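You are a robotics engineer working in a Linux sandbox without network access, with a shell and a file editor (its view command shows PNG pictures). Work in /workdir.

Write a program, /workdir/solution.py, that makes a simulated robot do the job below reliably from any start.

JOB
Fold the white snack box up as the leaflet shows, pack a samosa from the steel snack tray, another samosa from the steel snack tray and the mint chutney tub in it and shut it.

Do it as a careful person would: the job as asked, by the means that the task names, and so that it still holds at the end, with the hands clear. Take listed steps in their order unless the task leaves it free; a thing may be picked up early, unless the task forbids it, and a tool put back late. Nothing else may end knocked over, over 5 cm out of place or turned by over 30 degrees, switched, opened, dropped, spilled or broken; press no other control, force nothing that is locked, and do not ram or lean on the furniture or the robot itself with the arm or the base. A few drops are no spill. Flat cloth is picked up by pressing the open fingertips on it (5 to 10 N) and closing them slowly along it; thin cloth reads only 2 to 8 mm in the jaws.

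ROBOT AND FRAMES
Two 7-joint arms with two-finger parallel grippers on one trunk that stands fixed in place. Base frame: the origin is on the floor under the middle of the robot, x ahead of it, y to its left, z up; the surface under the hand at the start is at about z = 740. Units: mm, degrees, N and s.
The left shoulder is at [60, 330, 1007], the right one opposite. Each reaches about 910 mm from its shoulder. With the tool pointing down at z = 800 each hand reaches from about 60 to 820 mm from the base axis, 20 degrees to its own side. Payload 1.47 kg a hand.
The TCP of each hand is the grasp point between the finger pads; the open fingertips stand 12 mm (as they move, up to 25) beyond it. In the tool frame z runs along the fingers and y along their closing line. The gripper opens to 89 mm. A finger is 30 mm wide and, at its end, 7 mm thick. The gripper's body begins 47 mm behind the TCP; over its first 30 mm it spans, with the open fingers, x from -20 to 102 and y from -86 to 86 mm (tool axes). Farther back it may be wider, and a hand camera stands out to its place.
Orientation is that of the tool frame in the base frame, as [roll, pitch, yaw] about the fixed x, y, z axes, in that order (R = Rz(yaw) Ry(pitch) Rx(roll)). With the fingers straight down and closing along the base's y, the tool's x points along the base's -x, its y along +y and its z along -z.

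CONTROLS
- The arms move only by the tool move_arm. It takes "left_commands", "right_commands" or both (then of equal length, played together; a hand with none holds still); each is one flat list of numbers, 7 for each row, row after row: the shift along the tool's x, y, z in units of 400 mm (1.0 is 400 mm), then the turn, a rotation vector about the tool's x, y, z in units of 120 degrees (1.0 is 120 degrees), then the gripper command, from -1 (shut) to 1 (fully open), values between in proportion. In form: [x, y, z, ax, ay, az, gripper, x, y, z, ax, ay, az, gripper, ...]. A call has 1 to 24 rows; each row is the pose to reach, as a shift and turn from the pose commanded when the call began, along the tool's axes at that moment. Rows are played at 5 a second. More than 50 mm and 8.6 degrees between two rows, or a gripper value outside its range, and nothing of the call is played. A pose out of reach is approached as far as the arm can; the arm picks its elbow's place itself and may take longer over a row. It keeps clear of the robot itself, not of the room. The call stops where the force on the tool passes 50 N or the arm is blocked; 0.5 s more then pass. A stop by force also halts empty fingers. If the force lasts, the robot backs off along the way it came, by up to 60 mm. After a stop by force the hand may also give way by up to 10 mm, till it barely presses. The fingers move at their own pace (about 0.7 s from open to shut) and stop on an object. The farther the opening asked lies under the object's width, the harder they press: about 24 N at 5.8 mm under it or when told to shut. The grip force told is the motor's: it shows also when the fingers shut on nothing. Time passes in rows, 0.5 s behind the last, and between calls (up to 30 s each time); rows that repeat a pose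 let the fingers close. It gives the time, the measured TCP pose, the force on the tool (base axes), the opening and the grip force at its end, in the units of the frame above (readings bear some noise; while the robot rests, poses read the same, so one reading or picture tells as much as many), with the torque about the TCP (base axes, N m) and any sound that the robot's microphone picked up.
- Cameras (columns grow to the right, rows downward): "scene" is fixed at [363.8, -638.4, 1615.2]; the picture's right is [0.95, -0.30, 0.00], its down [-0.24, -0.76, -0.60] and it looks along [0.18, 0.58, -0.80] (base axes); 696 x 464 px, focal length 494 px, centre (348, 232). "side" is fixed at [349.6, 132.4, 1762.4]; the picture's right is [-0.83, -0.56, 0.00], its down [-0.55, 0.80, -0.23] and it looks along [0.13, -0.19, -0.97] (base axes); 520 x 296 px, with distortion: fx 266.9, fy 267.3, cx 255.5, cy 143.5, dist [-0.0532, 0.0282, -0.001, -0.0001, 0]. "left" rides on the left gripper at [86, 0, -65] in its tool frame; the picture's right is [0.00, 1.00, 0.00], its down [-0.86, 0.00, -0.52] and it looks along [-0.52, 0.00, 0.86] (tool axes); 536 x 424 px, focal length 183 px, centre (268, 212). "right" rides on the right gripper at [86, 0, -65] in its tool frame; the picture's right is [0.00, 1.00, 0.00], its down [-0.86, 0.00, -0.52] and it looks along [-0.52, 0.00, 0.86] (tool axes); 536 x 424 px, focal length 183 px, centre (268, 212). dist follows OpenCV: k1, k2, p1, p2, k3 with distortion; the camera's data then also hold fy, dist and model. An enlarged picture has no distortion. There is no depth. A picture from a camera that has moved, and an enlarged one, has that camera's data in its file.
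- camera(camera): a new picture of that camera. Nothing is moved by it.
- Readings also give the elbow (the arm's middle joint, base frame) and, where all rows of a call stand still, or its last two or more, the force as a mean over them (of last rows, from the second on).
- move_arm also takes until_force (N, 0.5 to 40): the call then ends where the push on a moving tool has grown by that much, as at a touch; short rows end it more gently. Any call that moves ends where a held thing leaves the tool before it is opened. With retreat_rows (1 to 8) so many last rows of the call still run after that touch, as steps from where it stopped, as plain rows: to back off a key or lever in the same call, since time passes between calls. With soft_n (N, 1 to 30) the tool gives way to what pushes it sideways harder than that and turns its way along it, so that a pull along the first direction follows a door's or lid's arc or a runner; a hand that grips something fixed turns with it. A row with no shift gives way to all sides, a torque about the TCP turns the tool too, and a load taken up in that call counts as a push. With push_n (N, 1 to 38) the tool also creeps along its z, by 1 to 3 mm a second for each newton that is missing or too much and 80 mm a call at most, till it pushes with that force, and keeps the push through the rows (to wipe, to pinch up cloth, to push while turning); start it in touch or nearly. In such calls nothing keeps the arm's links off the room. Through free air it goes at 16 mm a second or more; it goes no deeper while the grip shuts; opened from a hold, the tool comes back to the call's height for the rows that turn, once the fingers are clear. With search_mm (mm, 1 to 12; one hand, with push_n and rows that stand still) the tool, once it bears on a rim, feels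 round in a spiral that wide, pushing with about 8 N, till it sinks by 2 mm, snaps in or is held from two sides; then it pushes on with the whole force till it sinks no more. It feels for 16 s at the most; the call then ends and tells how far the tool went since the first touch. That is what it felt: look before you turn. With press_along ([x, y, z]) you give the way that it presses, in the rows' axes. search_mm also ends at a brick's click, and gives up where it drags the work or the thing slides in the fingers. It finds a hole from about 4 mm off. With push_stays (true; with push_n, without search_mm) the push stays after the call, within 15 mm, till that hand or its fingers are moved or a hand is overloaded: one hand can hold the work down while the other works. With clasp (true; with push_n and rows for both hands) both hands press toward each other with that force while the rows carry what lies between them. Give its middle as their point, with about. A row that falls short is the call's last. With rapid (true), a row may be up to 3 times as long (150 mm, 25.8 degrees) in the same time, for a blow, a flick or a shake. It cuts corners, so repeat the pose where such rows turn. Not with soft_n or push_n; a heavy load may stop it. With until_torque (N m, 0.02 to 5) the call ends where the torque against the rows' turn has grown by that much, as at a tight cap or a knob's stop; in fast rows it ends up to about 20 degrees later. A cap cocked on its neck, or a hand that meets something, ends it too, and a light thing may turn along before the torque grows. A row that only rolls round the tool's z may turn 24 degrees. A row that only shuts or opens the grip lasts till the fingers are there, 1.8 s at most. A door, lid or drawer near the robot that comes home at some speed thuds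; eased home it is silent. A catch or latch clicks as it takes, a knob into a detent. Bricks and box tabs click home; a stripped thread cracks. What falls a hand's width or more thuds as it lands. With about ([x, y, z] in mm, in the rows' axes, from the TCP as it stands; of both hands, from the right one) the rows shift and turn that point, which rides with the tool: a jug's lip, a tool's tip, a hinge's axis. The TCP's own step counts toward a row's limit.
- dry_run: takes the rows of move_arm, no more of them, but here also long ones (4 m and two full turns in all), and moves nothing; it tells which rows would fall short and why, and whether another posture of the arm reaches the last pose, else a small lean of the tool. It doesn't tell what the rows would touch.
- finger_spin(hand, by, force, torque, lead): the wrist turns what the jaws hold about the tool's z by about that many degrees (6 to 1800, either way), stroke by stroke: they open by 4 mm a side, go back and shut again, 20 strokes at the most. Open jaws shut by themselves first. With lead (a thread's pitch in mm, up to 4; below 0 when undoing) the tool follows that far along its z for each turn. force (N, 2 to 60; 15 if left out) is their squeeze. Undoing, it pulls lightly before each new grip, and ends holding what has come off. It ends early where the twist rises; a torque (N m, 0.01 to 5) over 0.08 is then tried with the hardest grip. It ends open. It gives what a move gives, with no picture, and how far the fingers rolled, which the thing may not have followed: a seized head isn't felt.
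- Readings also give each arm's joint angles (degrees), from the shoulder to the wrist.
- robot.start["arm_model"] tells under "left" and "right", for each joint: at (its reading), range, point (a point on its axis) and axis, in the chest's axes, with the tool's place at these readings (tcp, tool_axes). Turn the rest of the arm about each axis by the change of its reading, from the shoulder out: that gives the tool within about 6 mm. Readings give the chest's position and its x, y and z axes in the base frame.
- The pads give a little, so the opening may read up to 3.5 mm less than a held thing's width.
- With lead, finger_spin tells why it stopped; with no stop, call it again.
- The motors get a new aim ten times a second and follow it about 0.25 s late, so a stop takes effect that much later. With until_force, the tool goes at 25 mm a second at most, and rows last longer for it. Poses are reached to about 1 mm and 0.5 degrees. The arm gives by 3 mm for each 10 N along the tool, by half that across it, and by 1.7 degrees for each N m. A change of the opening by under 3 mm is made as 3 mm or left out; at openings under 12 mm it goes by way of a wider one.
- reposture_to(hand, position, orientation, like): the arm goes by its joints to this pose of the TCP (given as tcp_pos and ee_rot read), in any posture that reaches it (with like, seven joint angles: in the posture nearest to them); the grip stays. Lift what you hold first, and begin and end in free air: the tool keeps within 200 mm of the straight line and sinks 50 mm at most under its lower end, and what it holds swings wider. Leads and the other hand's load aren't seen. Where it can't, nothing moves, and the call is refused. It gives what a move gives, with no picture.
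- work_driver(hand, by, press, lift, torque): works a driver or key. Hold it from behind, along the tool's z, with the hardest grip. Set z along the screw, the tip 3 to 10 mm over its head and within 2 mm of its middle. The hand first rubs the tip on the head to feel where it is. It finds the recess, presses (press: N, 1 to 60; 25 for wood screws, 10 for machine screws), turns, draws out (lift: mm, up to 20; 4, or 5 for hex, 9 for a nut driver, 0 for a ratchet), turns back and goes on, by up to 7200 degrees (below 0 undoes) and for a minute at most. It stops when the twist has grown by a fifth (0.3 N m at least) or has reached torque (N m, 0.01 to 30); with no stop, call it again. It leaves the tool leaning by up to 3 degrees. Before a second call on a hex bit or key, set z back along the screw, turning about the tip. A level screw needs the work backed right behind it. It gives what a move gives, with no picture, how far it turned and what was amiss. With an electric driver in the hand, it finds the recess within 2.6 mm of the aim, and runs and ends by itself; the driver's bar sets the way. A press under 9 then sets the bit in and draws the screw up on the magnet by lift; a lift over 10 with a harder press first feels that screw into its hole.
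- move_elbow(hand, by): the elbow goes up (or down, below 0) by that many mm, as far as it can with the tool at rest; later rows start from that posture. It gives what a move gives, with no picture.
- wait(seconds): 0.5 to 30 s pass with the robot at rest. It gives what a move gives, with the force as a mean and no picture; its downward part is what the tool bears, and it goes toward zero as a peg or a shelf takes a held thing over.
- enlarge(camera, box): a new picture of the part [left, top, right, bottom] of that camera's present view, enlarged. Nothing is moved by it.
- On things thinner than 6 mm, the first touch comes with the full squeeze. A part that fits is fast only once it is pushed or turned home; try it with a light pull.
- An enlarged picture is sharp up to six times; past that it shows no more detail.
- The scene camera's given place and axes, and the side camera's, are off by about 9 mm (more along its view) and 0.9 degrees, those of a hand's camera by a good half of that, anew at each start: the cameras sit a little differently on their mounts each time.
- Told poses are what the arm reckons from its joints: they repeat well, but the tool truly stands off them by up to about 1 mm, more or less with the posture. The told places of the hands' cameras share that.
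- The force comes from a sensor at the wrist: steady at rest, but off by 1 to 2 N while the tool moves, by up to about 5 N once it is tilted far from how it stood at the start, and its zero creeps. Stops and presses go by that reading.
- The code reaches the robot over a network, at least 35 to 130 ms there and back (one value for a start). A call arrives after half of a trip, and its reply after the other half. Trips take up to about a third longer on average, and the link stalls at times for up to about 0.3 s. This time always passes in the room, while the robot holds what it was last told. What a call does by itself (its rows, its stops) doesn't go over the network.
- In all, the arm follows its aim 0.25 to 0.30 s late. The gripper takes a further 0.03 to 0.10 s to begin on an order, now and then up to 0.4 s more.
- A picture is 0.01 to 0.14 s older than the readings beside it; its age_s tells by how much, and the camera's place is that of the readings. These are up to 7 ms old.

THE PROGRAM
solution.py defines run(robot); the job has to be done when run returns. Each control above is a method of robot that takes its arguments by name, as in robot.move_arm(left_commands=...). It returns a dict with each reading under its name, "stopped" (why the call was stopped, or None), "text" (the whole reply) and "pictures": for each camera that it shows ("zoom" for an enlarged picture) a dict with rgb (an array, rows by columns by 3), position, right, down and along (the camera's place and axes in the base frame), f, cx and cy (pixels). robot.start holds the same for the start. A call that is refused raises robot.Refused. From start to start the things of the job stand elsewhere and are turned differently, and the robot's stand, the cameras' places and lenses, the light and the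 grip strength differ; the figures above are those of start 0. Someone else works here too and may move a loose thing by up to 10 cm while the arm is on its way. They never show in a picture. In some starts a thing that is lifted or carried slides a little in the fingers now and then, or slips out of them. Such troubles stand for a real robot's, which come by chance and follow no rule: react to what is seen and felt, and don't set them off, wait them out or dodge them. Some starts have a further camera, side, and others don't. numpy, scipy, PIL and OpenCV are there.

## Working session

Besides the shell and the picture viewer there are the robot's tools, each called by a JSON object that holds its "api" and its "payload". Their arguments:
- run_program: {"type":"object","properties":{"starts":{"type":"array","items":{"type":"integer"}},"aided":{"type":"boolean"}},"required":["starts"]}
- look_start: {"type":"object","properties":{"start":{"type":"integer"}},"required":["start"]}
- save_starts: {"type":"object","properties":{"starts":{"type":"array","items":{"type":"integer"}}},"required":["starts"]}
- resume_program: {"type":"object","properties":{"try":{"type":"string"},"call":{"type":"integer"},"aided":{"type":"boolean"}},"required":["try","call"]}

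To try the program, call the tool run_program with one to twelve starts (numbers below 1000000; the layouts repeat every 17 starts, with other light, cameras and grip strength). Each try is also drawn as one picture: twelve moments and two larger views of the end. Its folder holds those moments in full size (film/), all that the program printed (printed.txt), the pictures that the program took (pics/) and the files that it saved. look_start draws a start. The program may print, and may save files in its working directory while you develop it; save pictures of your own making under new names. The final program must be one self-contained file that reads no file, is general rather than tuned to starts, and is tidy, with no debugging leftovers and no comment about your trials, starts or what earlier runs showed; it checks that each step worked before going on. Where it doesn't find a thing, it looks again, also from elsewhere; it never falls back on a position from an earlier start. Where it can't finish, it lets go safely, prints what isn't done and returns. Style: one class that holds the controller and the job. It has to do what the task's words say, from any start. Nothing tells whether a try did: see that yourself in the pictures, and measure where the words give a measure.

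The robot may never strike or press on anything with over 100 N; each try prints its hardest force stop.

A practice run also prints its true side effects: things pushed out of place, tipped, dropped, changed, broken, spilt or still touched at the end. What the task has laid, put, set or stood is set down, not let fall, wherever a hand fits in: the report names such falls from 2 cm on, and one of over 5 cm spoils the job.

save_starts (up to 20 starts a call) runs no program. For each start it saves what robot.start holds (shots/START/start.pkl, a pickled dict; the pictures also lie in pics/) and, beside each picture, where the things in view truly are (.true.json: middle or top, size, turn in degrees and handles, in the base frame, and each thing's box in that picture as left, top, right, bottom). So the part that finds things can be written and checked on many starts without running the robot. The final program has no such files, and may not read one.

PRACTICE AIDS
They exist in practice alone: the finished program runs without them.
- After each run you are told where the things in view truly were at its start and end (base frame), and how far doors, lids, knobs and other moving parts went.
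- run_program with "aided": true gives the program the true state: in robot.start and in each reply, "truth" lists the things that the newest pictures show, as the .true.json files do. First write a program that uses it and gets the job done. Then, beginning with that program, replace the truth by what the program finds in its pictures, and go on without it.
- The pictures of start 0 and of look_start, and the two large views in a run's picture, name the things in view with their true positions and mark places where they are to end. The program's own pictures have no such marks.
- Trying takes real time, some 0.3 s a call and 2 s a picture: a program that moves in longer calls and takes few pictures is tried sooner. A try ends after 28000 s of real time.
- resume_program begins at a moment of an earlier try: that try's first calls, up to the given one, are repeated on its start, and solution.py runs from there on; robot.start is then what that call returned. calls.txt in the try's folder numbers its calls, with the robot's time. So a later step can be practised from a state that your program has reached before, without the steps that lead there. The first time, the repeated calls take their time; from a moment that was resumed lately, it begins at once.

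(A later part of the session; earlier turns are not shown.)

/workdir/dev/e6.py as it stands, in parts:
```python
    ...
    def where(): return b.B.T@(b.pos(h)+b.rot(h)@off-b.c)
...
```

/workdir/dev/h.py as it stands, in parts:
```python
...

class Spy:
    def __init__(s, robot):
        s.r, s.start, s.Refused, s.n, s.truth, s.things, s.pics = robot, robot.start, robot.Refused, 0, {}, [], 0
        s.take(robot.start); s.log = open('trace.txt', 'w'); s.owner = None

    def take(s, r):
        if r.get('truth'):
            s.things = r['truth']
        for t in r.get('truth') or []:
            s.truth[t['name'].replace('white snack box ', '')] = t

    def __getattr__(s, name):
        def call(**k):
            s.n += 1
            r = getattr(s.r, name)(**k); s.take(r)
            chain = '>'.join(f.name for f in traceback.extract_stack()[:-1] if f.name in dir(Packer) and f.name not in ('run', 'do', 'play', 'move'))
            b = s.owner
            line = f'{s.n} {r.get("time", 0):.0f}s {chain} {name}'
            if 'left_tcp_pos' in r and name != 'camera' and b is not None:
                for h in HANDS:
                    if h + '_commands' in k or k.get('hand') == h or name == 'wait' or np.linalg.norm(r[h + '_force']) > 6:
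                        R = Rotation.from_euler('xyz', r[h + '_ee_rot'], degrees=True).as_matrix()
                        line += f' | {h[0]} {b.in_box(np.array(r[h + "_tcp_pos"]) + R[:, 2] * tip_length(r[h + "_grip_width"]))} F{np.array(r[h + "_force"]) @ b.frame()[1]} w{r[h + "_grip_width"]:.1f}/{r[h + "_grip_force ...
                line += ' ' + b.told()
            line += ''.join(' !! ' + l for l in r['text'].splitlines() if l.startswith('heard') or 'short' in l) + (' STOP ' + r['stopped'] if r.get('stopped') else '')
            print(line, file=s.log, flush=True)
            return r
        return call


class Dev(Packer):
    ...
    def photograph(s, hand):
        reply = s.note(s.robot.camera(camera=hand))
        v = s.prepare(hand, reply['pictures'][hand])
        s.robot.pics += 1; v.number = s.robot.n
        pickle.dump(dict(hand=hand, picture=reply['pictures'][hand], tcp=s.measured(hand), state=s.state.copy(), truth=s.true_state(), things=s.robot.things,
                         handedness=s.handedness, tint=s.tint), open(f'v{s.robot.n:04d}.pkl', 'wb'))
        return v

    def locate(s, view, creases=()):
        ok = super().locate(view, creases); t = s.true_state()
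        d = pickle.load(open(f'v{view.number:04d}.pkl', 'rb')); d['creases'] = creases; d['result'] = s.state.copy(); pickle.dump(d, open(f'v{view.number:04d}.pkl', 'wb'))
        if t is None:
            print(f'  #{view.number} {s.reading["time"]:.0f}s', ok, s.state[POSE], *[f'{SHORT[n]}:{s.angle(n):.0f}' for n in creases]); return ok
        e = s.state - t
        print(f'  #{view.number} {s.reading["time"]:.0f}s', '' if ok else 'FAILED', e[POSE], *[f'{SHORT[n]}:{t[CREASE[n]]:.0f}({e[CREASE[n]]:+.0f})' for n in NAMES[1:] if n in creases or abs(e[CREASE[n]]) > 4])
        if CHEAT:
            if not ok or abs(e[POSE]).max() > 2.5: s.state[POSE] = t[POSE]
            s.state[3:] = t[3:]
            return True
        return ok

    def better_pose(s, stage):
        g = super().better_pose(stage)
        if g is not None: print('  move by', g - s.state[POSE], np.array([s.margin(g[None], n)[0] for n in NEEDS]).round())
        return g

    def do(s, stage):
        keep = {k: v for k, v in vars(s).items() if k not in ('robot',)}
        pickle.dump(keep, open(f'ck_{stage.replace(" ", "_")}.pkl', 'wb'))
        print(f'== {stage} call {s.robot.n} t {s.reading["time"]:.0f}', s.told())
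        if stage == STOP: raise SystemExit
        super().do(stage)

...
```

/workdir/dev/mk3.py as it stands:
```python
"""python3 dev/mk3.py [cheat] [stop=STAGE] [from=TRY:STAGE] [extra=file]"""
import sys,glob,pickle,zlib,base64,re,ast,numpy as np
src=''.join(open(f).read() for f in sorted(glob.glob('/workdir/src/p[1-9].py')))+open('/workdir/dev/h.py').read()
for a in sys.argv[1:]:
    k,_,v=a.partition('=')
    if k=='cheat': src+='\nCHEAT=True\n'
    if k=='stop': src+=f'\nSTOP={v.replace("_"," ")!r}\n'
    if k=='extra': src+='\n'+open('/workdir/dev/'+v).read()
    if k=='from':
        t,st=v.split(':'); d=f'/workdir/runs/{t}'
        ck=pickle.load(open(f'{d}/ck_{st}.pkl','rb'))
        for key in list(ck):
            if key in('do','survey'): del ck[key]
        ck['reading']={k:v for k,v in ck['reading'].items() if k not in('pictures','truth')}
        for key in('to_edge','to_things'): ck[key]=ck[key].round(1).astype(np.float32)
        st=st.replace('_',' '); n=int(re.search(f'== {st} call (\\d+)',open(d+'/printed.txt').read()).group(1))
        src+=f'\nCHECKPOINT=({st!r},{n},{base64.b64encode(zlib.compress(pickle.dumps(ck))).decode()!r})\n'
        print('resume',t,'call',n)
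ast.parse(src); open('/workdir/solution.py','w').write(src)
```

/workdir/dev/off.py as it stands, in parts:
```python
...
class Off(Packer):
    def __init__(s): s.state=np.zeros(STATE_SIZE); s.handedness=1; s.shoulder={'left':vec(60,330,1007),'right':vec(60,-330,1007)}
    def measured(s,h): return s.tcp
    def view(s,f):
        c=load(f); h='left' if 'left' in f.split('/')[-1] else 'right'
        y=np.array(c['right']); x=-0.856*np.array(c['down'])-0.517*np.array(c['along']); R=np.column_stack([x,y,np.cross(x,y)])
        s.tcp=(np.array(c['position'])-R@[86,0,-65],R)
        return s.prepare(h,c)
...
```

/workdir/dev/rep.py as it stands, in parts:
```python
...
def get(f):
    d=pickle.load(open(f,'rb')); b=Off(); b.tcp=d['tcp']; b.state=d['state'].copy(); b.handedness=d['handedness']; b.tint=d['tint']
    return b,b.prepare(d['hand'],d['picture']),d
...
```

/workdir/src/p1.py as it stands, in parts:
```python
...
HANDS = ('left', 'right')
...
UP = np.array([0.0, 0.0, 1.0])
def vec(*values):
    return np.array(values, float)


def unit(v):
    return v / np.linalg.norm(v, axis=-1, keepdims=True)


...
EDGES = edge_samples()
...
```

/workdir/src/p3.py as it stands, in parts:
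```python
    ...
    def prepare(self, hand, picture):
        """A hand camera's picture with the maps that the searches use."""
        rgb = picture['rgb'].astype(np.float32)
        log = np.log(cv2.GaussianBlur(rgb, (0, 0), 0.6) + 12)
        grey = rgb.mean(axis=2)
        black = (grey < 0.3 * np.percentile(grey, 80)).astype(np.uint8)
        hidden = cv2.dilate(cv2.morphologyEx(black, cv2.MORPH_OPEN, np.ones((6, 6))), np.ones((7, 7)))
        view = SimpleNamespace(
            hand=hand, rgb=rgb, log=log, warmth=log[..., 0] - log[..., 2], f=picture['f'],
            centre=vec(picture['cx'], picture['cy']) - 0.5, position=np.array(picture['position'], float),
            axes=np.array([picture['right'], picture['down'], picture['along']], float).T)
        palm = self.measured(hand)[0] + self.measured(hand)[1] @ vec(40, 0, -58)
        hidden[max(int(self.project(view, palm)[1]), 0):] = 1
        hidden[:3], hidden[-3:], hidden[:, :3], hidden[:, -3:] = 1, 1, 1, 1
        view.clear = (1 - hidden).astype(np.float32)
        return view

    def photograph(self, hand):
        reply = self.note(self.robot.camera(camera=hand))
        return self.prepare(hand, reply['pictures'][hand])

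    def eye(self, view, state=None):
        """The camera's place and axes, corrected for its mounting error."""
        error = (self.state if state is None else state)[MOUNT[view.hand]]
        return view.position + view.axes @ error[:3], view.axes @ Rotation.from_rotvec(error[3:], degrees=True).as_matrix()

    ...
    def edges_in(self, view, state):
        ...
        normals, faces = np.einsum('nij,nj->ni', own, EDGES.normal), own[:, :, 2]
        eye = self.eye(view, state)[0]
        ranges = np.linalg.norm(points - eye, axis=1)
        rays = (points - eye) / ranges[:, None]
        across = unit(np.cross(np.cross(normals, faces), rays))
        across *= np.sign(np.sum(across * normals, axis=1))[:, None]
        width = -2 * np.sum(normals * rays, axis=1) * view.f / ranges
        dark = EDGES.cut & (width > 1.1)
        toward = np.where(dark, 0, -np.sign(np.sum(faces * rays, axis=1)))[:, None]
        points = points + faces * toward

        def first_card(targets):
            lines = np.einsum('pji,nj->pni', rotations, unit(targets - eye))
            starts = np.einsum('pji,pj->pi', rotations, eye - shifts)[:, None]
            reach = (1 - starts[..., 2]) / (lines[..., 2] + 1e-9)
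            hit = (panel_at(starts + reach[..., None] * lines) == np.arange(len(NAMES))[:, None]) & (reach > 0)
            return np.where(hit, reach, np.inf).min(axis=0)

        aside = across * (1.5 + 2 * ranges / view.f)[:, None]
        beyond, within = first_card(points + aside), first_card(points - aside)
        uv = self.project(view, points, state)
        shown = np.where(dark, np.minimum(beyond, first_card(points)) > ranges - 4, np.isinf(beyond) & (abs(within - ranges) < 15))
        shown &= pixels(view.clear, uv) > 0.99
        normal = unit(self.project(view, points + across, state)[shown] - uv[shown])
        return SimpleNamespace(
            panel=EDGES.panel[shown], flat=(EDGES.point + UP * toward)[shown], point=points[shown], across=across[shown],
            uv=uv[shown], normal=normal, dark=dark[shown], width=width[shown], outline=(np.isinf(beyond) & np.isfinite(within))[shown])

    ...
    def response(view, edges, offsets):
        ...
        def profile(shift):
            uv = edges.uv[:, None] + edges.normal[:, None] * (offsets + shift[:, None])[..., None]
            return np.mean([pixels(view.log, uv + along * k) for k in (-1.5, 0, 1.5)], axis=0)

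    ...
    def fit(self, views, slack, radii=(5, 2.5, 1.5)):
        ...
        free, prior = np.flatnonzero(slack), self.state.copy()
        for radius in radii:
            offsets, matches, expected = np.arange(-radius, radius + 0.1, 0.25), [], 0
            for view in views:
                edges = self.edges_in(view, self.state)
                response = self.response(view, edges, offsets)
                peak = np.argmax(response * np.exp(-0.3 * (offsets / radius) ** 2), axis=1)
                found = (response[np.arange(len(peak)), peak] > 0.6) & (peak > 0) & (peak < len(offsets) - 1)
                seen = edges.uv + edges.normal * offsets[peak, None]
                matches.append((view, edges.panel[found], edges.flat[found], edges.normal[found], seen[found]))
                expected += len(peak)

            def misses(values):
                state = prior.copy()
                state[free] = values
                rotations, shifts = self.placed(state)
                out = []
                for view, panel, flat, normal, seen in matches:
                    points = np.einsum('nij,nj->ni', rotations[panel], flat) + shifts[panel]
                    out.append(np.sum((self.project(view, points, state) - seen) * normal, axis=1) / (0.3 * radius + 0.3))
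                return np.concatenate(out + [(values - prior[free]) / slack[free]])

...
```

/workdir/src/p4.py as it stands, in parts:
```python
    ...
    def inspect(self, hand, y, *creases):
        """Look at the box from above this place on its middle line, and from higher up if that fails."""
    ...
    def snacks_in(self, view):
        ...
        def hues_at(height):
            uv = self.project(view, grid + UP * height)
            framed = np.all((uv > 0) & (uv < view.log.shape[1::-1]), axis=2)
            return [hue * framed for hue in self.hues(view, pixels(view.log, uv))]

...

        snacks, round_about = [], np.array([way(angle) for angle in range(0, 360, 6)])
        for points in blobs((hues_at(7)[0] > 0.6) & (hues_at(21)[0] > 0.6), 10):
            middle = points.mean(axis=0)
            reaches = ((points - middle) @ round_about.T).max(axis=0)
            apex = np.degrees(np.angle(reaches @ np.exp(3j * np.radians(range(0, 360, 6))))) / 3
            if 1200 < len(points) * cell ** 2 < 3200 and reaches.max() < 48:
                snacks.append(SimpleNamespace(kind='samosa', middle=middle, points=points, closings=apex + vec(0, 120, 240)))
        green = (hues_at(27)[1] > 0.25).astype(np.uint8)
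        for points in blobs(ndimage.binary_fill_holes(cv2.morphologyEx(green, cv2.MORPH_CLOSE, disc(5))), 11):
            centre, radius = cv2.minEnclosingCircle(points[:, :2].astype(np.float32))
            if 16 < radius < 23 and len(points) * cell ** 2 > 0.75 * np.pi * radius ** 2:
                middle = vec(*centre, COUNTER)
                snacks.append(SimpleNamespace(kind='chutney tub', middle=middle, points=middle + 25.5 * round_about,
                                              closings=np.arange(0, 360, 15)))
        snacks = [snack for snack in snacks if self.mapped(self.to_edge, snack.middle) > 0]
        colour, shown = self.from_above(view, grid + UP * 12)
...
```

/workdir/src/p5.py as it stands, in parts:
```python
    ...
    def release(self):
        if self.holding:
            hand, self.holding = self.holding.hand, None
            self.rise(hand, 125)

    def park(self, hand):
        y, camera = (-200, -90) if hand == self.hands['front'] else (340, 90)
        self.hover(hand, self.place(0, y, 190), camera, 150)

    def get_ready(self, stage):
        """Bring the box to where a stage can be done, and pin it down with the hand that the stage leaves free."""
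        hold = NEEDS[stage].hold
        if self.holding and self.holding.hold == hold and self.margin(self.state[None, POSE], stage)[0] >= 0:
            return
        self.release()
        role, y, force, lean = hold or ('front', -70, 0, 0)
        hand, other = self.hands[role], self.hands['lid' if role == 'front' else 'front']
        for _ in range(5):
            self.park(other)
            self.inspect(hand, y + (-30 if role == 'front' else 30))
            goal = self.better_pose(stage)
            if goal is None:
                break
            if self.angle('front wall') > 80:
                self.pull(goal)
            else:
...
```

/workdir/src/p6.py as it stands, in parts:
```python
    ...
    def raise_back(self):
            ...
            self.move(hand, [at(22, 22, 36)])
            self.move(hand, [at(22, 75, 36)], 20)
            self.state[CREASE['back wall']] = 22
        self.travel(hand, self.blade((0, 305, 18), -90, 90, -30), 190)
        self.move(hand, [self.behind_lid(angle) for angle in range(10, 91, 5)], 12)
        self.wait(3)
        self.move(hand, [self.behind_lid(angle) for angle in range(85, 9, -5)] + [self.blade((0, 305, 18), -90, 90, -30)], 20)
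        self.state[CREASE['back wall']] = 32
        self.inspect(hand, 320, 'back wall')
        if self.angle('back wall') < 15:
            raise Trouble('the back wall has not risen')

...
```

View /workdir/v/a.png

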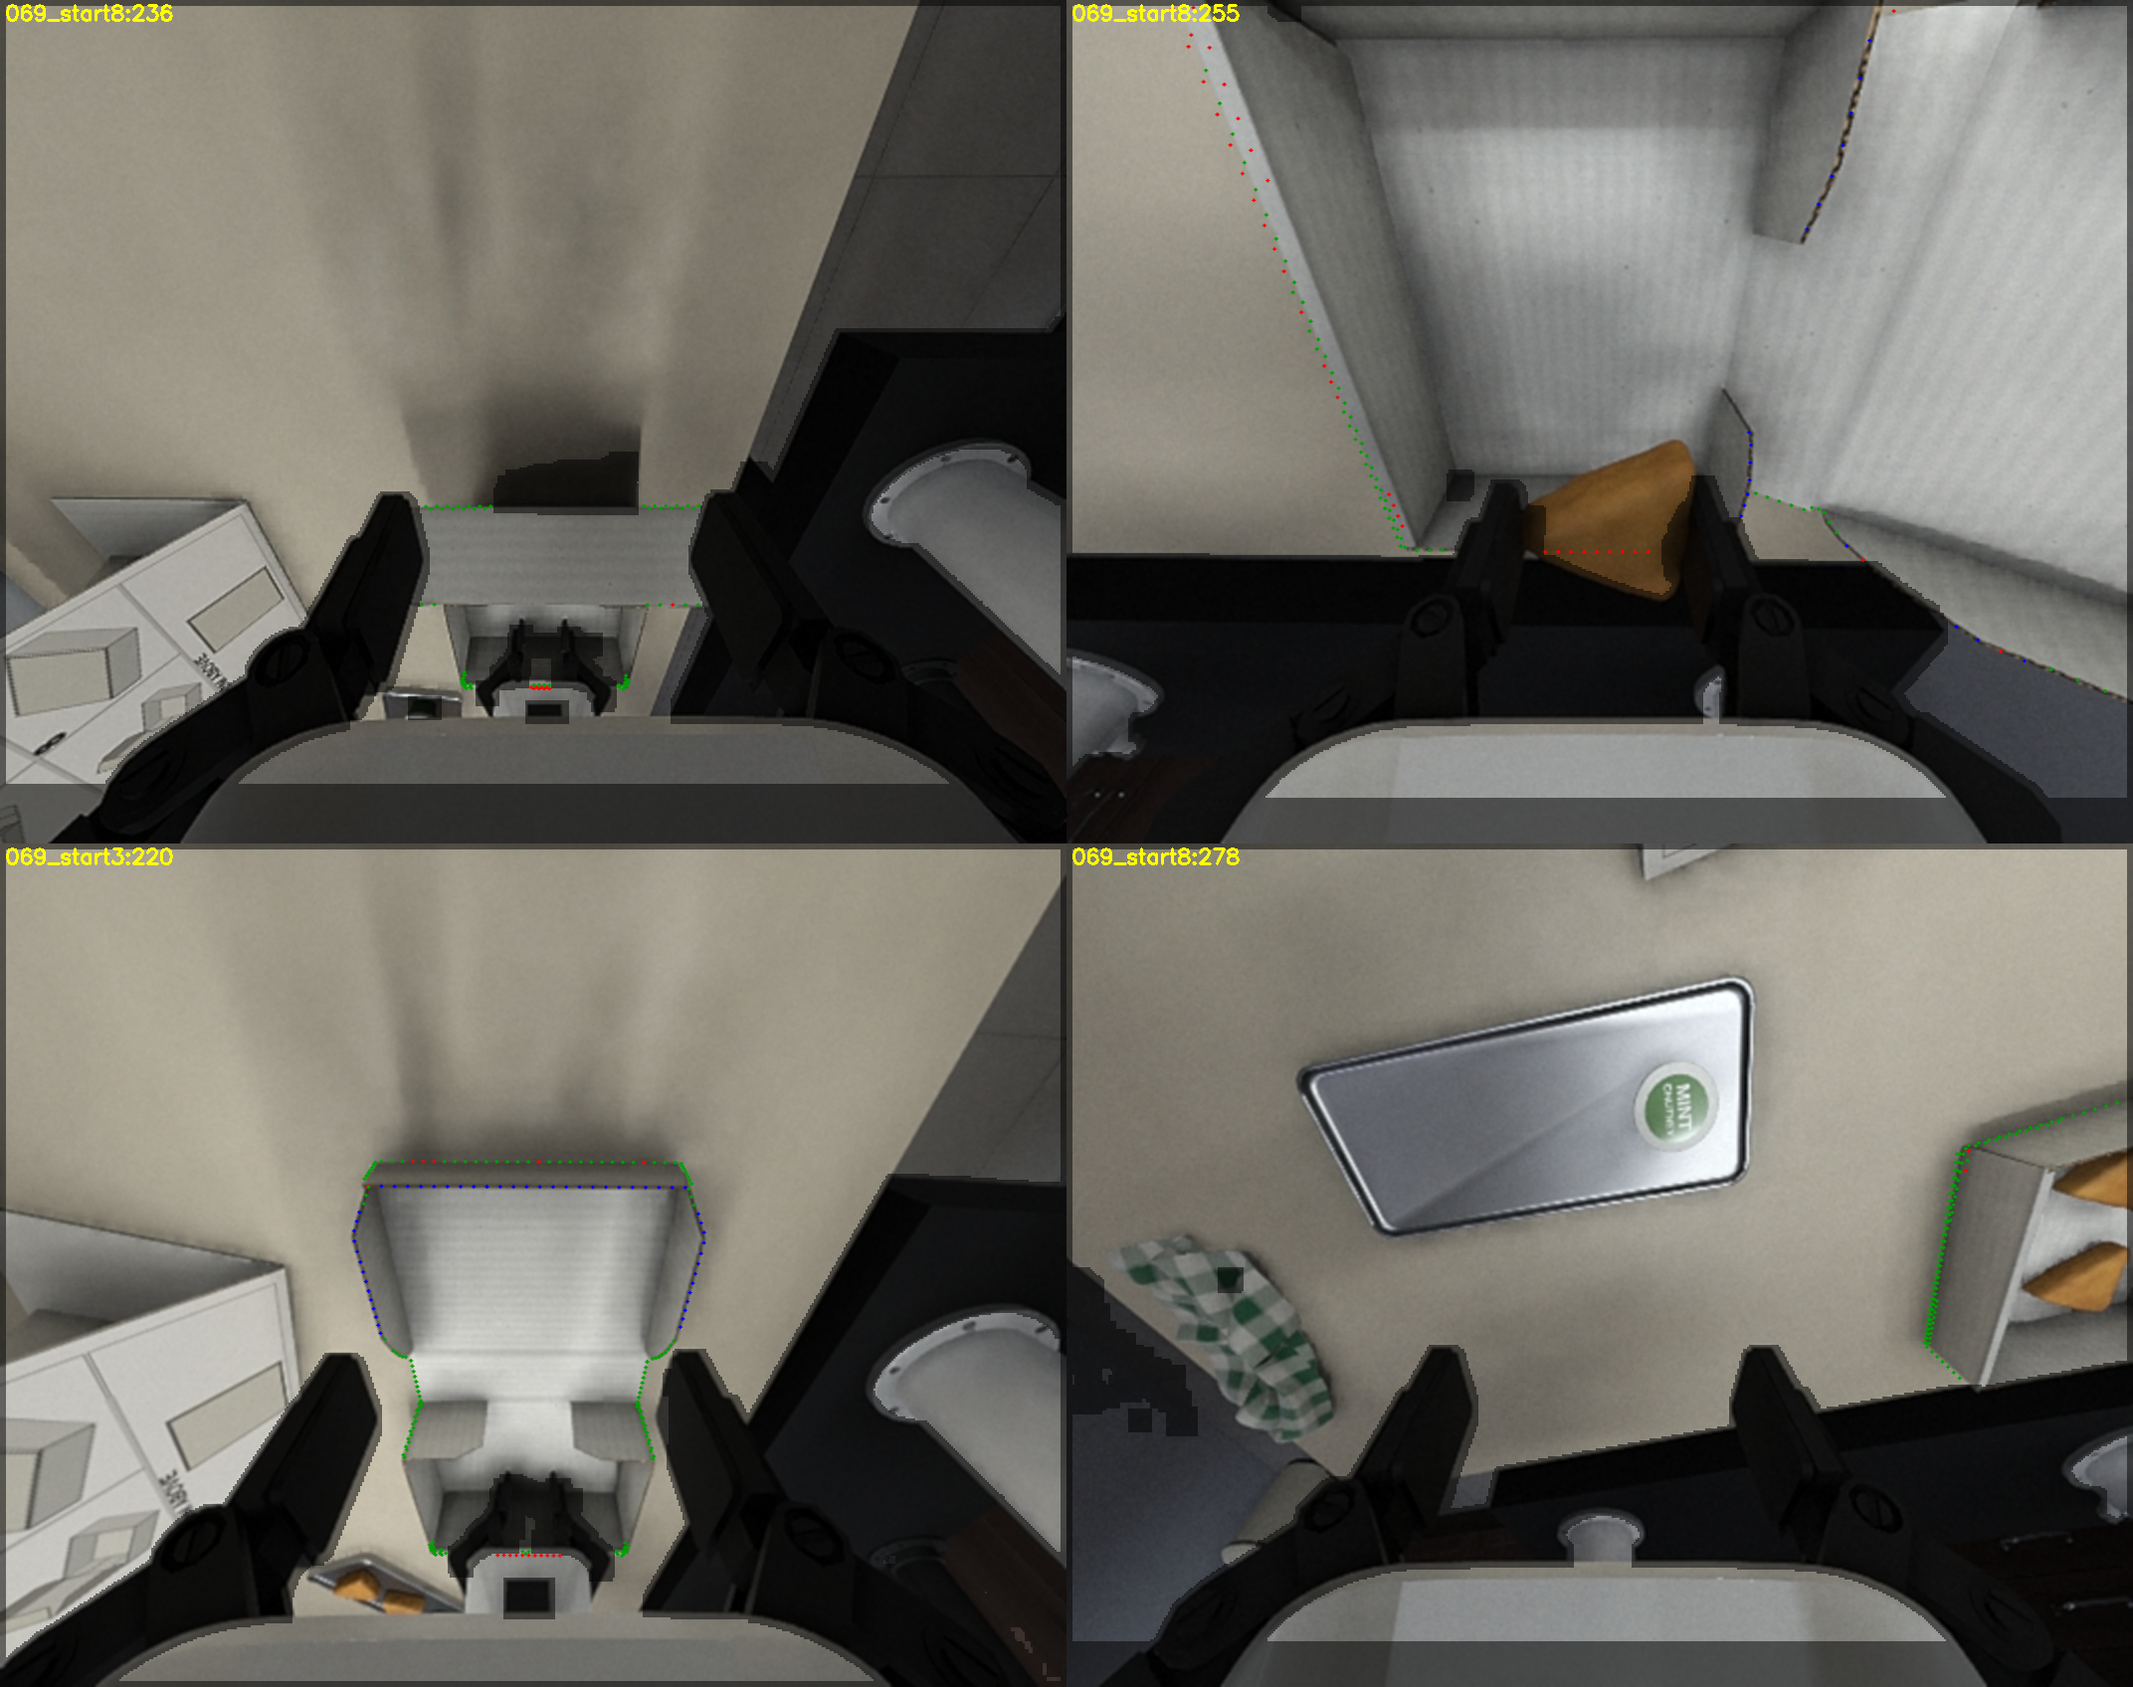

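```bash
cd /workdir && python3 - <<'EOF'
import re
def sub(f,a,b):
    s=open(f).read(); assert s.count(a)==1,(f,a,s.count(a)); open(f,'w').write(s.replace(a,b))
sub('src/p3.py',"""        hidden[:3], hidden[-3:], hidden[:, :3], hidden[:, -3:] = 1, 1, 1, 1
""","""        hidden[:3], hidden[-3:], hidden[:, :3], hidden[:, -3:] = 1, 1, 1, 1
        rays = unit(np.dstack([*((np.indices(grey.shape)[::-1].T - view.centre) / view.f).T, np.ones(grey.shape)])) @ view.axes.T
        other, axes = self.measured(HANDS[hand == 'left'])
        for back in (85, 125, 165, 205, 245):
            body = other - back * axes[:, 2] - view.position
            hidden[rays @ body > np.sqrt(body @ body - 56 ** 2)] = 1
""")
sub('src/p3.py',"""        toward = np.where(dark, 0, -np.sign(np.sum(faces * rays, axis=1)))[:, None]
        points = points + faces * toward
""","""        offset = np.where(EDGES.cut[:, None], faces * (~dark * -np.sign(np.sum(faces * rays, axis=1)))[:, None], across)
        points = points + offset
""")
sub('src/p3.py',"""        beyond, within = first_card(points + aside), first_card(points - aside)
""","""        beyond, within = np.minimum(first_card(points + aside), first_card(points + 0.2 * across)), first_card(points - aside)
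        beyond[dark] = first_card(points + aside)[dark]
""")
sub('src/p3.py',"flat=(EDGES.point + UP * toward)[shown]","flat=(EDGES.point + np.einsum('nji,nj->ni', own, offset))[shown]")
sub('src/p4.py',"hues_at(27)[1] > 0.25","hues_at(27)[1] > 0.13")
sub('src/p6.py',"""        self.inspect(hand, 320, 'back wall')
""","""        self.release()
        self.park(hand)
        self.inspect(self.hands['front'], -100, 'back wall')
""")
sub('dev/h.py',"tcp=s.measured(hand),","tcp=s.measured(hand), tcps={h: s.measured(h) for h in HANDS},")
sub('dev/off.py',"def measured(s,h): return s.tcp","def measured(s,h): return s.tcps[h]")
sub('dev/off.py',"s.tcp=(np.array(c['position'])-R@[86,0,-65],R)","s.tcps={k:(np.array(c['position'])-R@[86,0,-65],R) if k==h else (vec(0,0,3000),R) for k in HANDS}")
sub('dev/rep.py',"b.tcp=d['tcp'];","b.tcps=d.get('tcps') or {k:d['tcp'] if k==d['hand'] else (vec(0,0,3000),np.eye(3)) for k in HANDS};")
EOF
cd dev && python3 rep.py true 2 069_start8:243 069_start8:255 069_start8:159 069_start8:134 && cd .. && python3 dev/mk3.py cheat
```

```text
069_start8:243 0.7973856209150327
069_start8:255 0.5363636363636364
069_start8:159 0.7484276729559748
069_start8:134 0.8111888111888111
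```

View /workdir/v/a.png

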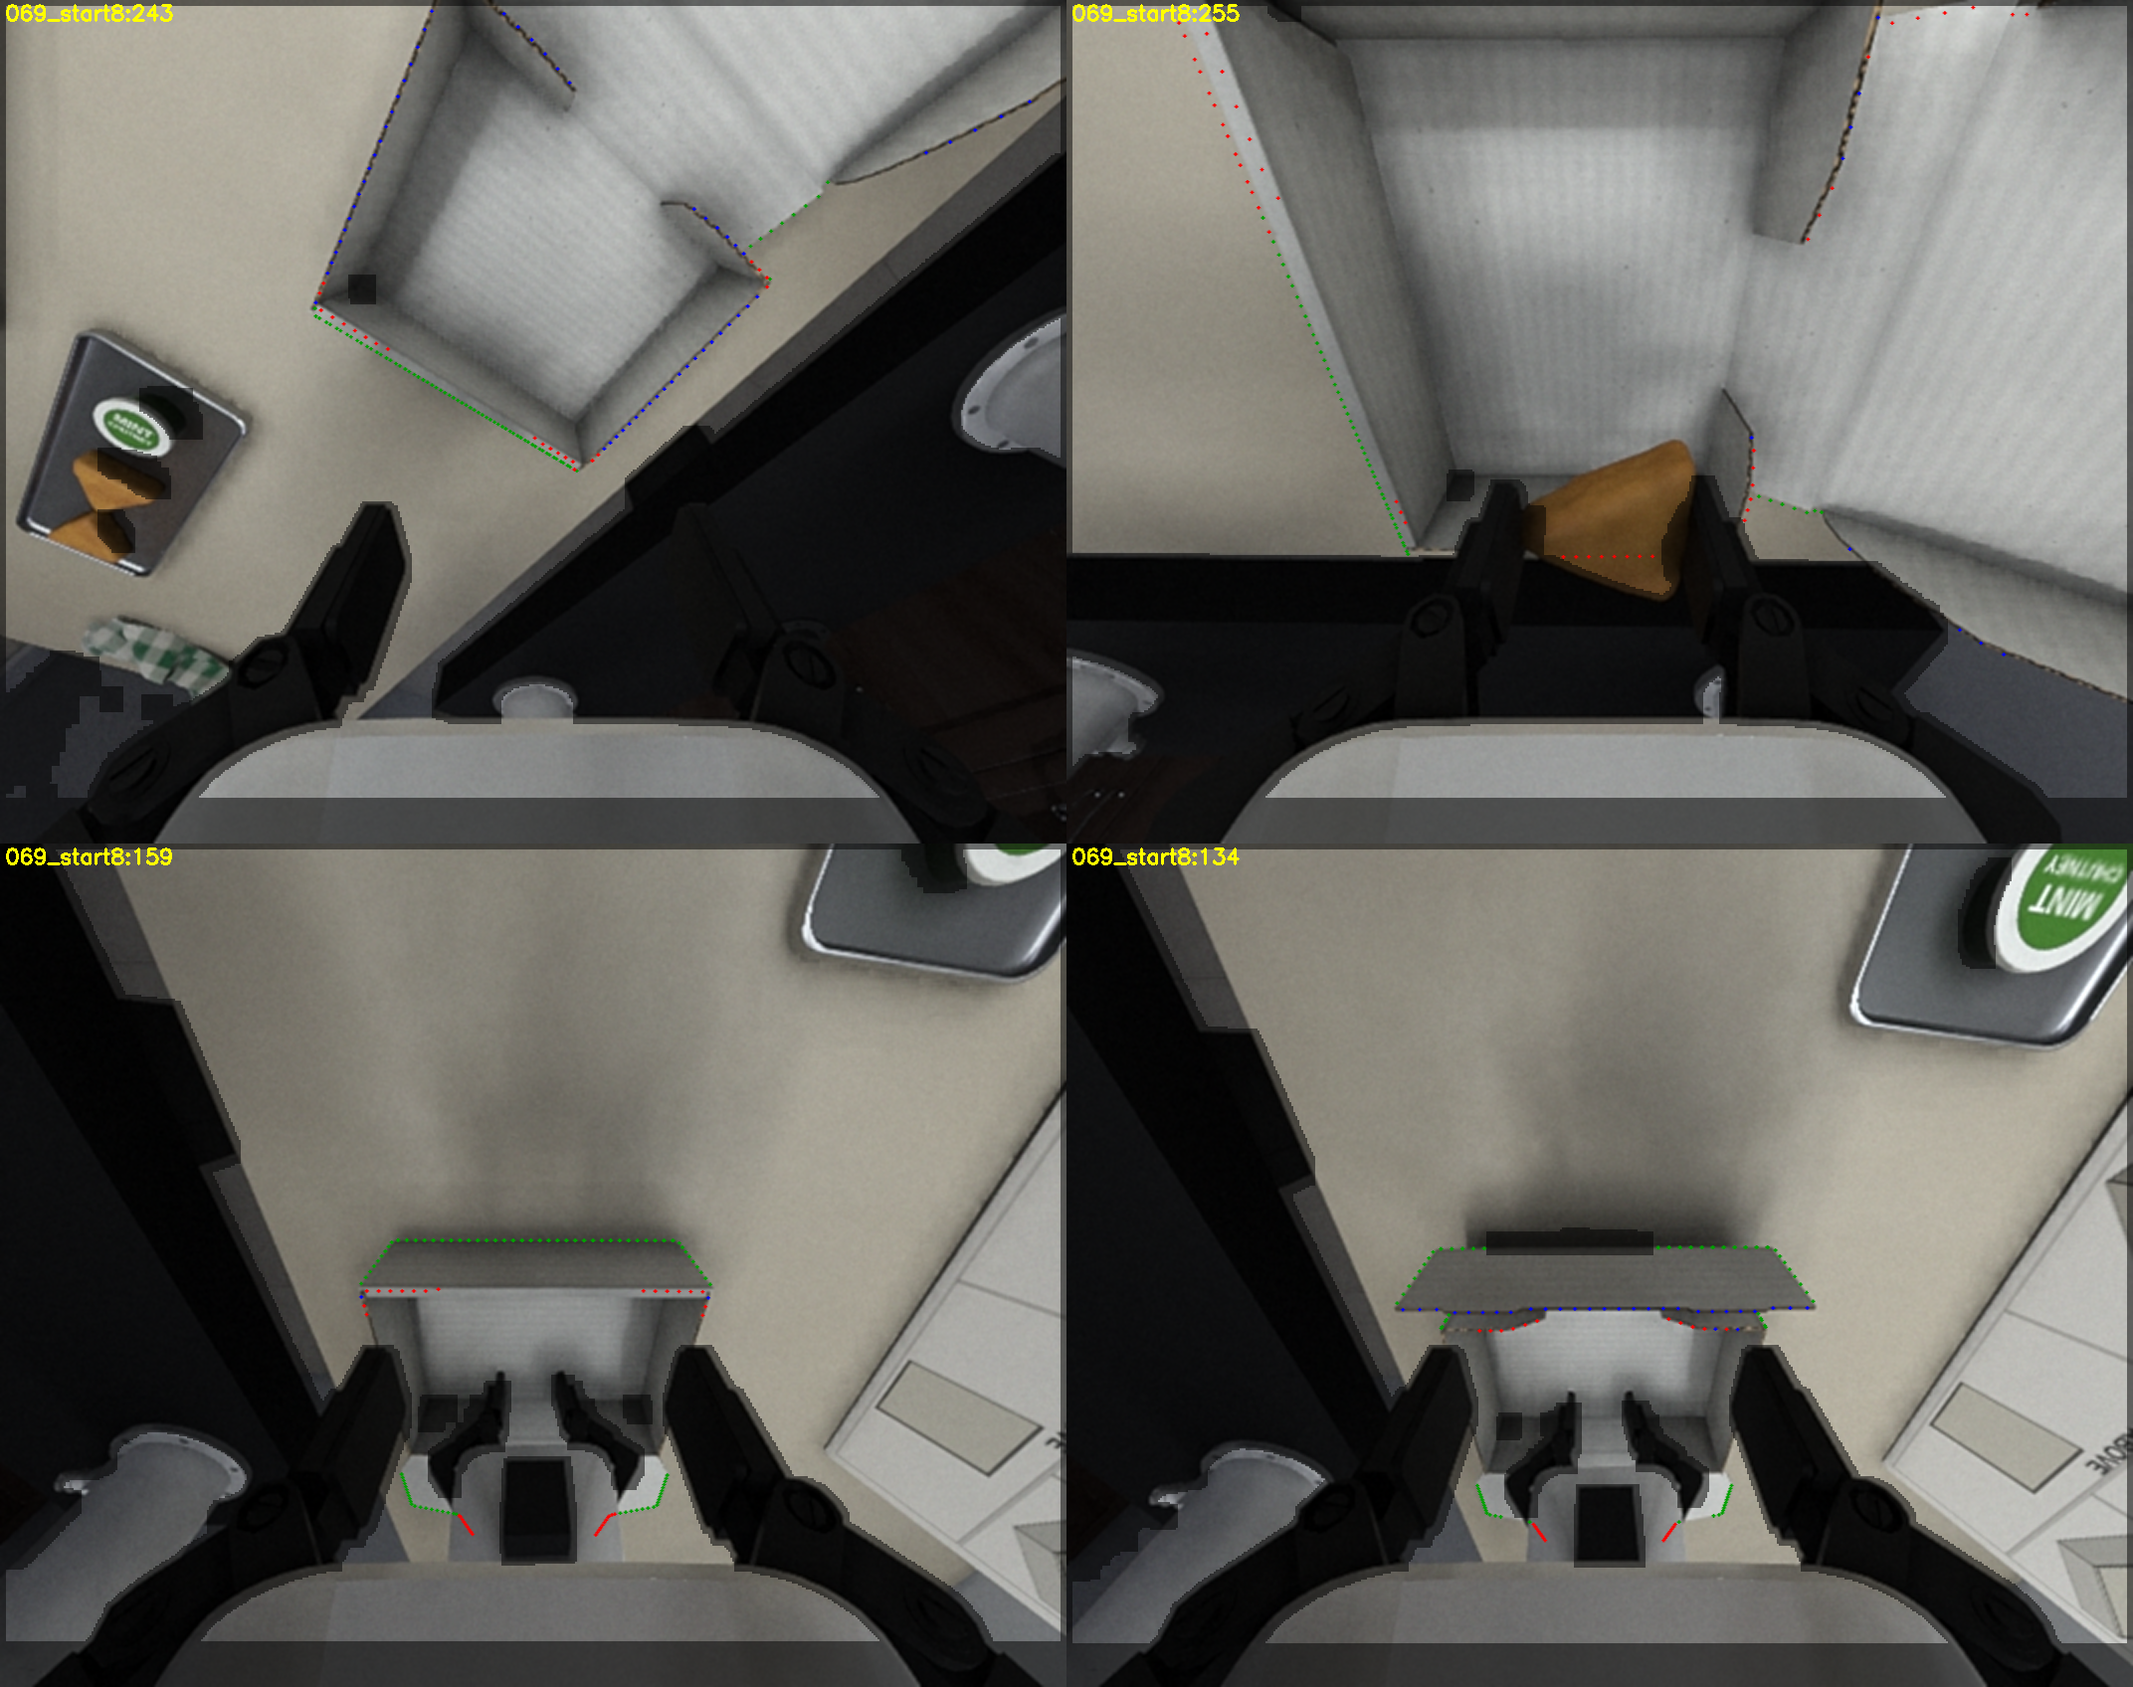

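```bash
cd /workdir && cat > dev/ed.py <<'EOF'
def sub(f,a,b):
    f='/workdir/'+f; s=open(f).read(); assert s.count(a)==1,(f,a,s.count(a)); open(f,'w').write(s.replace(a,b))
def between(f,a,z,b):
    f='/workdir/'+f; s=open(f).read(); assert s.count(a)==1,(f,a,s.count(a)); i=s.index(a); j=s.index(z,i+len(a)) if z else len(s); open(f,'w').write(s[:i]+b+s[j:])
EOF
cd dev && python3 - <<'EOF'
from ed import *
between('src/p3.py',"        other, axes = self.measured(HANDS[hand == 'left'])","        view.clear =","""        other, axes = self.measured(HANDS[hand == 'left'])
        balls = [(other - back * axes[:, 2], 56) for back in range(85, 250, 40)] + [(self.measured(hand)[0], 38)] * (self.carrying == hand)
        for centre, radius in balls:
            hidden[rays @ (centre - view.position) > np.sqrt(np.sum((centre - view.position) ** 2) - radius ** 2)] = 1
""")
sub('src/p3.py',"first_card(points)) > ranges - 4,","first_card(points)) > ranges - 0.8,")
sub('src/p3.py',"dark=dark[shown], width=width[shown], outline=","dark=dark[shown], width=width[shown], scale=np.maximum(view.f / ranges[shown], 1),\n            outline=")
sub('src/p3.py',"(offsets + shift[:, None])[..., None]","(offsets * edges.scale[:, None] + shift[:, None])[..., None]")
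sub('src/p3.py',"""                seen = edges.uv + edges.normal * offsets[peak, None]
                matches.append((view, edges.panel[found], edges.flat[found], edges.normal[found], seen[found]))
""","""                seen, gauge = edges.uv + edges.normal * (offsets[peak] * edges.scale)[:, None], edges.normal / edges.scale[:, None]
                matches.append((view, edges.panel[found], edges.flat[found], gauge[found], seen[found]))
""")
sub('src/p3.py',"for view, panel, flat, normal, seen in matches","for view, panel, flat, gauge, seen in matches")
sub('src/p3.py',"- seen) * normal, axis=1)","- seen) * gauge, axis=1)")
sub('dev/off.py',"s.handedness=1;","s.handedness=1; s.carrying=None;")
sub('dev/rep.py',"b.tint=d['tint']","b.tint=d['tint']; b.carrying=d.get('carrying')")
sub('dev/h.py',"handedness=s.handedness,","handedness=s.handedness, carrying=s.carrying,")
s=open('/workdir/dev/h.py').read()
s=s.replace("print(f'  #","log(f'  #").replace("print('  move by","log('  move by").replace("print(f'== ","log(f'== ")
s=s.replace("\n\nclass Spy:","""
LOG = open('log.txt', 'w')
say = print
def log(*a): say(*a, file=LOG, flush=True)
def print(*a, **k):
    say(*a, **k)
    if not k: log(*a)


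class Spy:""",1)
open('/workdir/dev/h.py','w').write(s)
sub('dev/mk3.py',"printed.txt","log.txt")
EOF
python3 rep.py true 2 069_start8:243 069_start8:255 069_start8:159 069_start8:134 && cd .. && python3 dev/mk3.py cheat
```

```text
069_start8:243 0.8714285714285714
069_start8:255 0.57
069_start8:159 0.815068493150685
069_start8:134 0.8111888111888111
```

{"api": "run_program", "payload": {"starts": [0,2,6,7,9,10,11,12,13,14,15,16], "aided": true}}

```text
start 0: the program ran to its end; ended at 407 s after 181 calls; force stops 0; side effects: none; picture: runs/070_start0/film.png
truly, at the start (base frame, mm): white snack box middle [499.0, -129.0, 741.0], turned -158.0 degrees; samosa middle [565.0, 157.0, 756.0], turned 92.0 degrees; white snack box inside top [499.0, -130.0, 742.0], turned -158.0 degrees; samosa middle [617.0, 91.0, 756.0], turned 42.0 degrees; mint chutney tub middle [520.0, 233.0, 757.0], turned 34.0 degrees; white snack box right side middle [384.0, -175.0, 741.0], turned to 0.0 degrees (shut 90.0, open 0.0); white snack box right back ear middle [424.0, -274.0, 741.0], turned to -0.0 degrees (shut 90.0, open 0.0); white snack box back wall middle [539.0, -229.0, 741.0], turned to -0.0 degrees (shut 90.0, open 0.0); white snack box right front ear middle [345.0, -76.0, 741.0], turned to 0.0 degrees (shut 90.0, open 0.0); white snack box front wall middle [459.0, -29.0, 741.0], turned to 0.0 degrees (shut 90.0, open 0.0); white snack box wall top middle [448.0, -1.0, 741.0], turned to 0.0 degrees (shut 90.0, open 0.0); white snack box inner wall middle [437.0, 27.0, 741.0], turned to 0.0 degrees (shut 90.0, open 0.0); white snack box left side middle [614.0, -83.0, 741.0], turned to -0.2 degrees (shut 90.0, open 0.0); white snack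 box right lid wing middle [473.0, -372.0, 741.0], turned to 0.0 degrees (shut 90.0, open 0.0); white snack box lid middle [577.0, -326.0, 741.0], turned to -0.0 degrees (shut 90.0, open 0.0); steel snack tray middle [571.0, 159.0, 747.0], turned 34.0 degrees
truly, at the end (base frame, mm): white snack box middle [468.0, -143.0, 741.0], turned -165.0 degrees; samosa middle [560.0, 139.0, 756.0], turned 88.0 degrees; white snack box inside top [468.0, -144.0, 742.0], turned -165.0 degrees; samosa middle [607.0, 70.0, 755.0], turned 39.0 degrees; mint chutney tub middle [520.0, 218.0, 757.0], turned 31.0 degrees; white snack box front wall middle [440.0, -39.0, 741.0], turned to 0.0 degrees (shut 90.0, open 0.0); white snack box wall top middle [432.0, -9.0, 741.0], turned to 0.4 degrees (shut 90.0, open 0.0); white snack box right side middle [375.0, -168.0, 769.0], turned to 90.3 degrees (shut 90.0, open 0.0); white snack box right front ear middle [334.0, -72.0, 769.0], turned to -29.9 degrees (shut 90.0, open 0.0); white snack box inner wall middle [424.0, 20.0, 741.0], turned to -0.0 degrees (shut 90.0, open 0.0); white snack box left front ear middle [559.0, -7.0, 741.0], turned to -0.0 degrees (shut 90.0, open 0.0); white snack box left side middle [587.0, -110.0, 741.0], turned to -0.0 degrees (shut 90.0, open 0.0); white snack box back wall middle [496.0, -247.0, 741.0], turned to 0.0 degrees (shut 90.0, open 0.0); white snack box right back ear middle [388.0, -270.0, 769.0], turned to -29.8 degrees (shut 90.0, open 0.0); white snack box left back ear middle [615.0, -213.0, 741.0], turned to 0.1 degrees (shut 90.0, open 0.0); snack box leaflet middle [869.0, -151.0, 873.0], turned -90.0 degrees
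truly, parts that move: white snack box right side turns from 90 (shut) to 0 (open) degrees: 0 at the start, 0 to 157.7 on the way, 90.3 at the end; white snack box right back ear turns from 90 (shut) to 0 (open) degrees: -0 at the start, -59 to -0 on the way, -29.8 at the end; white snack box back wall turns from 90 (shut) to 0 (open) degrees: -0 at the start, -0.1 to 0.1 on the way, 0 at the end; white snack box right front ear turns from 90 (shut) to 0 (open) degrees: 0 at the start, -59.1 to 0.1 on the way, -29.9 at the end; white snack box front wall turns from 90 (shut) to 0 (open) degrees: 0 at the start, -0.1 to 0 on the way, 0 at the end; white snack box wall top turns from 90 (shut) to 0 (open) degrees: 0 at the start, 0 to 0.6 on the way, 0.4 at the end; white snack box inner wall turns from 90 (shut) to 0 (open) degrees: 0 at the start, 0 to 0 on the way, -0 at the end; white snack box left side turns from 90 (shut) to 0 (open) degrees: -0.2 at the start, -0.2 to -0 on the way, -0 at the end
sides: a panel could not be pried off the counter; trying again
sides: a panel could not be pried off the counter; trying again
Stopped: a panel could not be pried off the counter. Not done: sides, back ears, front ears, front wall, flap, far wing, near wing, back wall, packing, lid.
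END 407.1 || NS:90 NBE:-30 NFE:-30 @468,-143,195

start 2: the program ran to its end; ended at 748 s after 337 calls; force stops 0; side effects: none; picture: runs/070_start2/film.png
truly, at the start (base frame, mm): white snack box middle [384.0, -26.0, 741.0], turned -178.0 degrees; samosa middle [483.0, 213.0, 756.0], turned 91.0 degrees; white snack box inside top [384.0, -27.0, 742.0], turned -178.0 degrees; samosa middle [400.0, 219.0, 756.0], turned 141.0 degrees; mint chutney tub middle [313.0, 236.0, 757.0], turned 83.0 degrees; roti cloth middle [506.0, 581.0, 753.0], its own corners [[430.0, 586.0, 741.0], [506.0, 628.0, 741.0], [632.0, 632.0, 741.0], [519.0, 530.0, 741.0]], 30% lying open; steel snack tray middle [402.0, 225.0, 747.0], turned 83.0 degrees; white snack box back wall middle [387.0, -134.0, 741.0], turned to 0.1 degrees (shut 90.0, open 0.0); white snack box front wall middle [380.0, 82.0, 741.0], turned to 0.0 degrees (shut 90.0, open 0.0); white snack box left side middle [508.0, -22.0, 741.0], turned to 0.0 degrees (shut 90.0, open 0.0); white snack box right side middle [260.0, -30.0, 741.0], turned to -0.0 degrees (shut 90.0, open 0.0); white snack box wall top middle [379.0, 112.0, 741.0], turned to -0.1 degrees (shut 90.0, open 0.0); white snack box left back ear middle [511.0, -128.0, 741.0], turned to 0.0 degrees (shut 90.0, open 0.0); white snack box left front ear middle [504.0, 85.0, 741.0], turned to -0.0 degrees (shut 90.0, open 0.0); white snack box right back ear middle [264.0, -137.0, 741.0], turned to 0.0 degrees (shut 90.0, open 0.0); white snack box right front ear middle [256.0, 76.0, 741.0], turned to -0.0 degrees (shut 90.0, open 0.0)
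truly, at the end (base frame, mm): white snack box middle [418.0, -104.0, 741.0], turned -168.0 degrees; samosa middle [385.0, -138.0, 752.0], turned -107.0 degrees; white snack box inside top [419.0, -105.0, 742.0], turned -168.0 degrees; samosa middle [466.0, -108.0, 752.0], turned 13.0 degrees; mint chutney tub middle [412.0, -82.0, 754.0], turned 109.0 degrees; white snack box wall top middle [402.0, -28.0, 797.0], turned to 88.3 degrees (shut 90.0, open 0.0); white snack box lid flap middle [403.0, -34.0, 774.0], turned to 88.1 degrees (shut 90.0, open 0.0); white snack box front wall middle [402.0, -26.0, 769.0], turned to 89.5 degrees (shut 90.0, open 0.0); white snack box inner wall middle [403.0, -31.0, 770.0], turned to 90.9 degrees (shut 90.0, open 0.0); white snack box left front ear middle [467.0, -14.0, 769.0], turned to 89.6 degrees (shut 90.0, open 0.0); white snack box right front ear middle [337.0, -43.0, 769.0], turned to 89.6 degrees (shut 90.0, open 0.0); white snack box lid middle [420.0, -110.0, 797.0], turned to 91.8 degrees (shut 90.0, open 0.0); white snack box left lid wing middle [507.0, -87.0, 776.0], turned to 96.5 degrees (shut 90.0, open 0.0); white snack box right lid wing middle [330.0, -125.0, 776.0], turned to 95.2 degrees (shut 90.0, open 0.0); white snack box left side middle [512.0, -84.0, 769.0], turned to 89.8 degrees (shut 90.0, open 0.0); white snack box right side middle [324.0, -124.0, 769.0], turned to 89.4 degrees (shut 90.0, open 0.0)
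truly, parts that move: white snack box back wall turns from 90 (shut) to 0 (open) degrees: 0.1 at the start, -0.2 to 90.5 on the way, 87.9 at the end; white snack box front wall turns from 90 (shut) to 0 (open) degrees: 0 at the start, -0.1 to 90.5 on the way, 89.5 at the end; white snack box left side turns from 90 (shut) to 0 (open) degrees: 0 at the start, 0 to 155.9 on the way, 89.8 at the end; white snack box right side turns from 90 (shut) to 0 (open) degrees: -0 at the start, -0 to 156.8 on the way, 89.4 at the end; white snack box wall top turns from 90 (shut) to 0 (open) degrees: -0.1 at the start, -0.1 to 89.5 on the way, 88.3 at the end; white snack box left back ear turns from 90 (shut) to 0 (open) degrees: 0 at the start, -51.6 to 154.5 on the way, 89.5 at the end; white snack box left front ear turns from 90 (shut) to 0 (open) degrees: -0 at the start, -51.6 to 154.1 on the way, 89.6 at the end; white snack box right back ear turns from 90 (shut) to 0 (open) degrees: 0 at the start, -55.9 to 156.5 on the way, 89.5 at the end
The box is folded, packed and shut.
END 747.6 || front:90 top:88 inn:91 back:88 lid:92 flap:88 NS:89 NW:95 NBE:90 NFE:90 FS:90 FW:96 FBE:90 FFE:90 @418,-104,192

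start 6: the program ran to its end; ended at 809 s after 387 calls; force stops 0; side effects: none; picture: runs/070_start6/film.png
truly, at the start (base frame, mm): white snack box middle [595.0, -82.0, 741.0], turned -174.0 degrees; samosa middle [689.0, 252.0, 754.0], turned -131.0 degrees; white snack box inside top [595.0, -83.0, 742.0], turned -174.0 degrees; samosa middle [748.0, 193.0, 754.0], turned -81.0 degrees; mint chutney tub middle [803.0, 123.0, 756.0], turned -139.0 degrees; white snack box right side middle [472.0, -94.0, 741.0], turned to -0.0 degrees (shut 90.0, open 0.0); white snack box inner wall middle [579.0, 85.0, 741.0], turned to -0.0 degrees (shut 90.0, open 0.0); white snack box right front ear middle [462.0, 12.0, 741.0], turned to -0.0 degrees (shut 90.0, open 0.0); white snack box right back ear middle [482.0, -200.0, 741.0], turned to 0.0 degrees (shut 90.0, open 0.0); white snack box wall top middle [582.0, 55.0, 741.0], turned to -0.0 degrees (shut 90.0, open 0.0); white snack box front wall middle [585.0, 25.0, 741.0], turned to -0.0 degrees (shut 90.0, open 0.0); white snack box back wall middle [606.0, -190.0, 741.0], turned to -0.0 degrees (shut 90.0, open 0.0); white snack box right lid wing middle [502.0, -308.0, 741.0], turned to 0.0 degrees (shut 90.0, open 0.0); steel snack tray middle [743.0, 190.0, 746.0], turned -139.0 degrees; roti cloth middle [606.0, 531.0, 753.0], its own corners [[530.0, 536.0, 741.0], [606.0, 578.0, 741.0], [732.0, 582.0, 741.0], [619.0, 480.0, 741.0]], 30% lying open; white snack box left front ear middle [708.0, 36.0, 741.0], turned to -0.0 degrees (shut 90.0, open 0.0)
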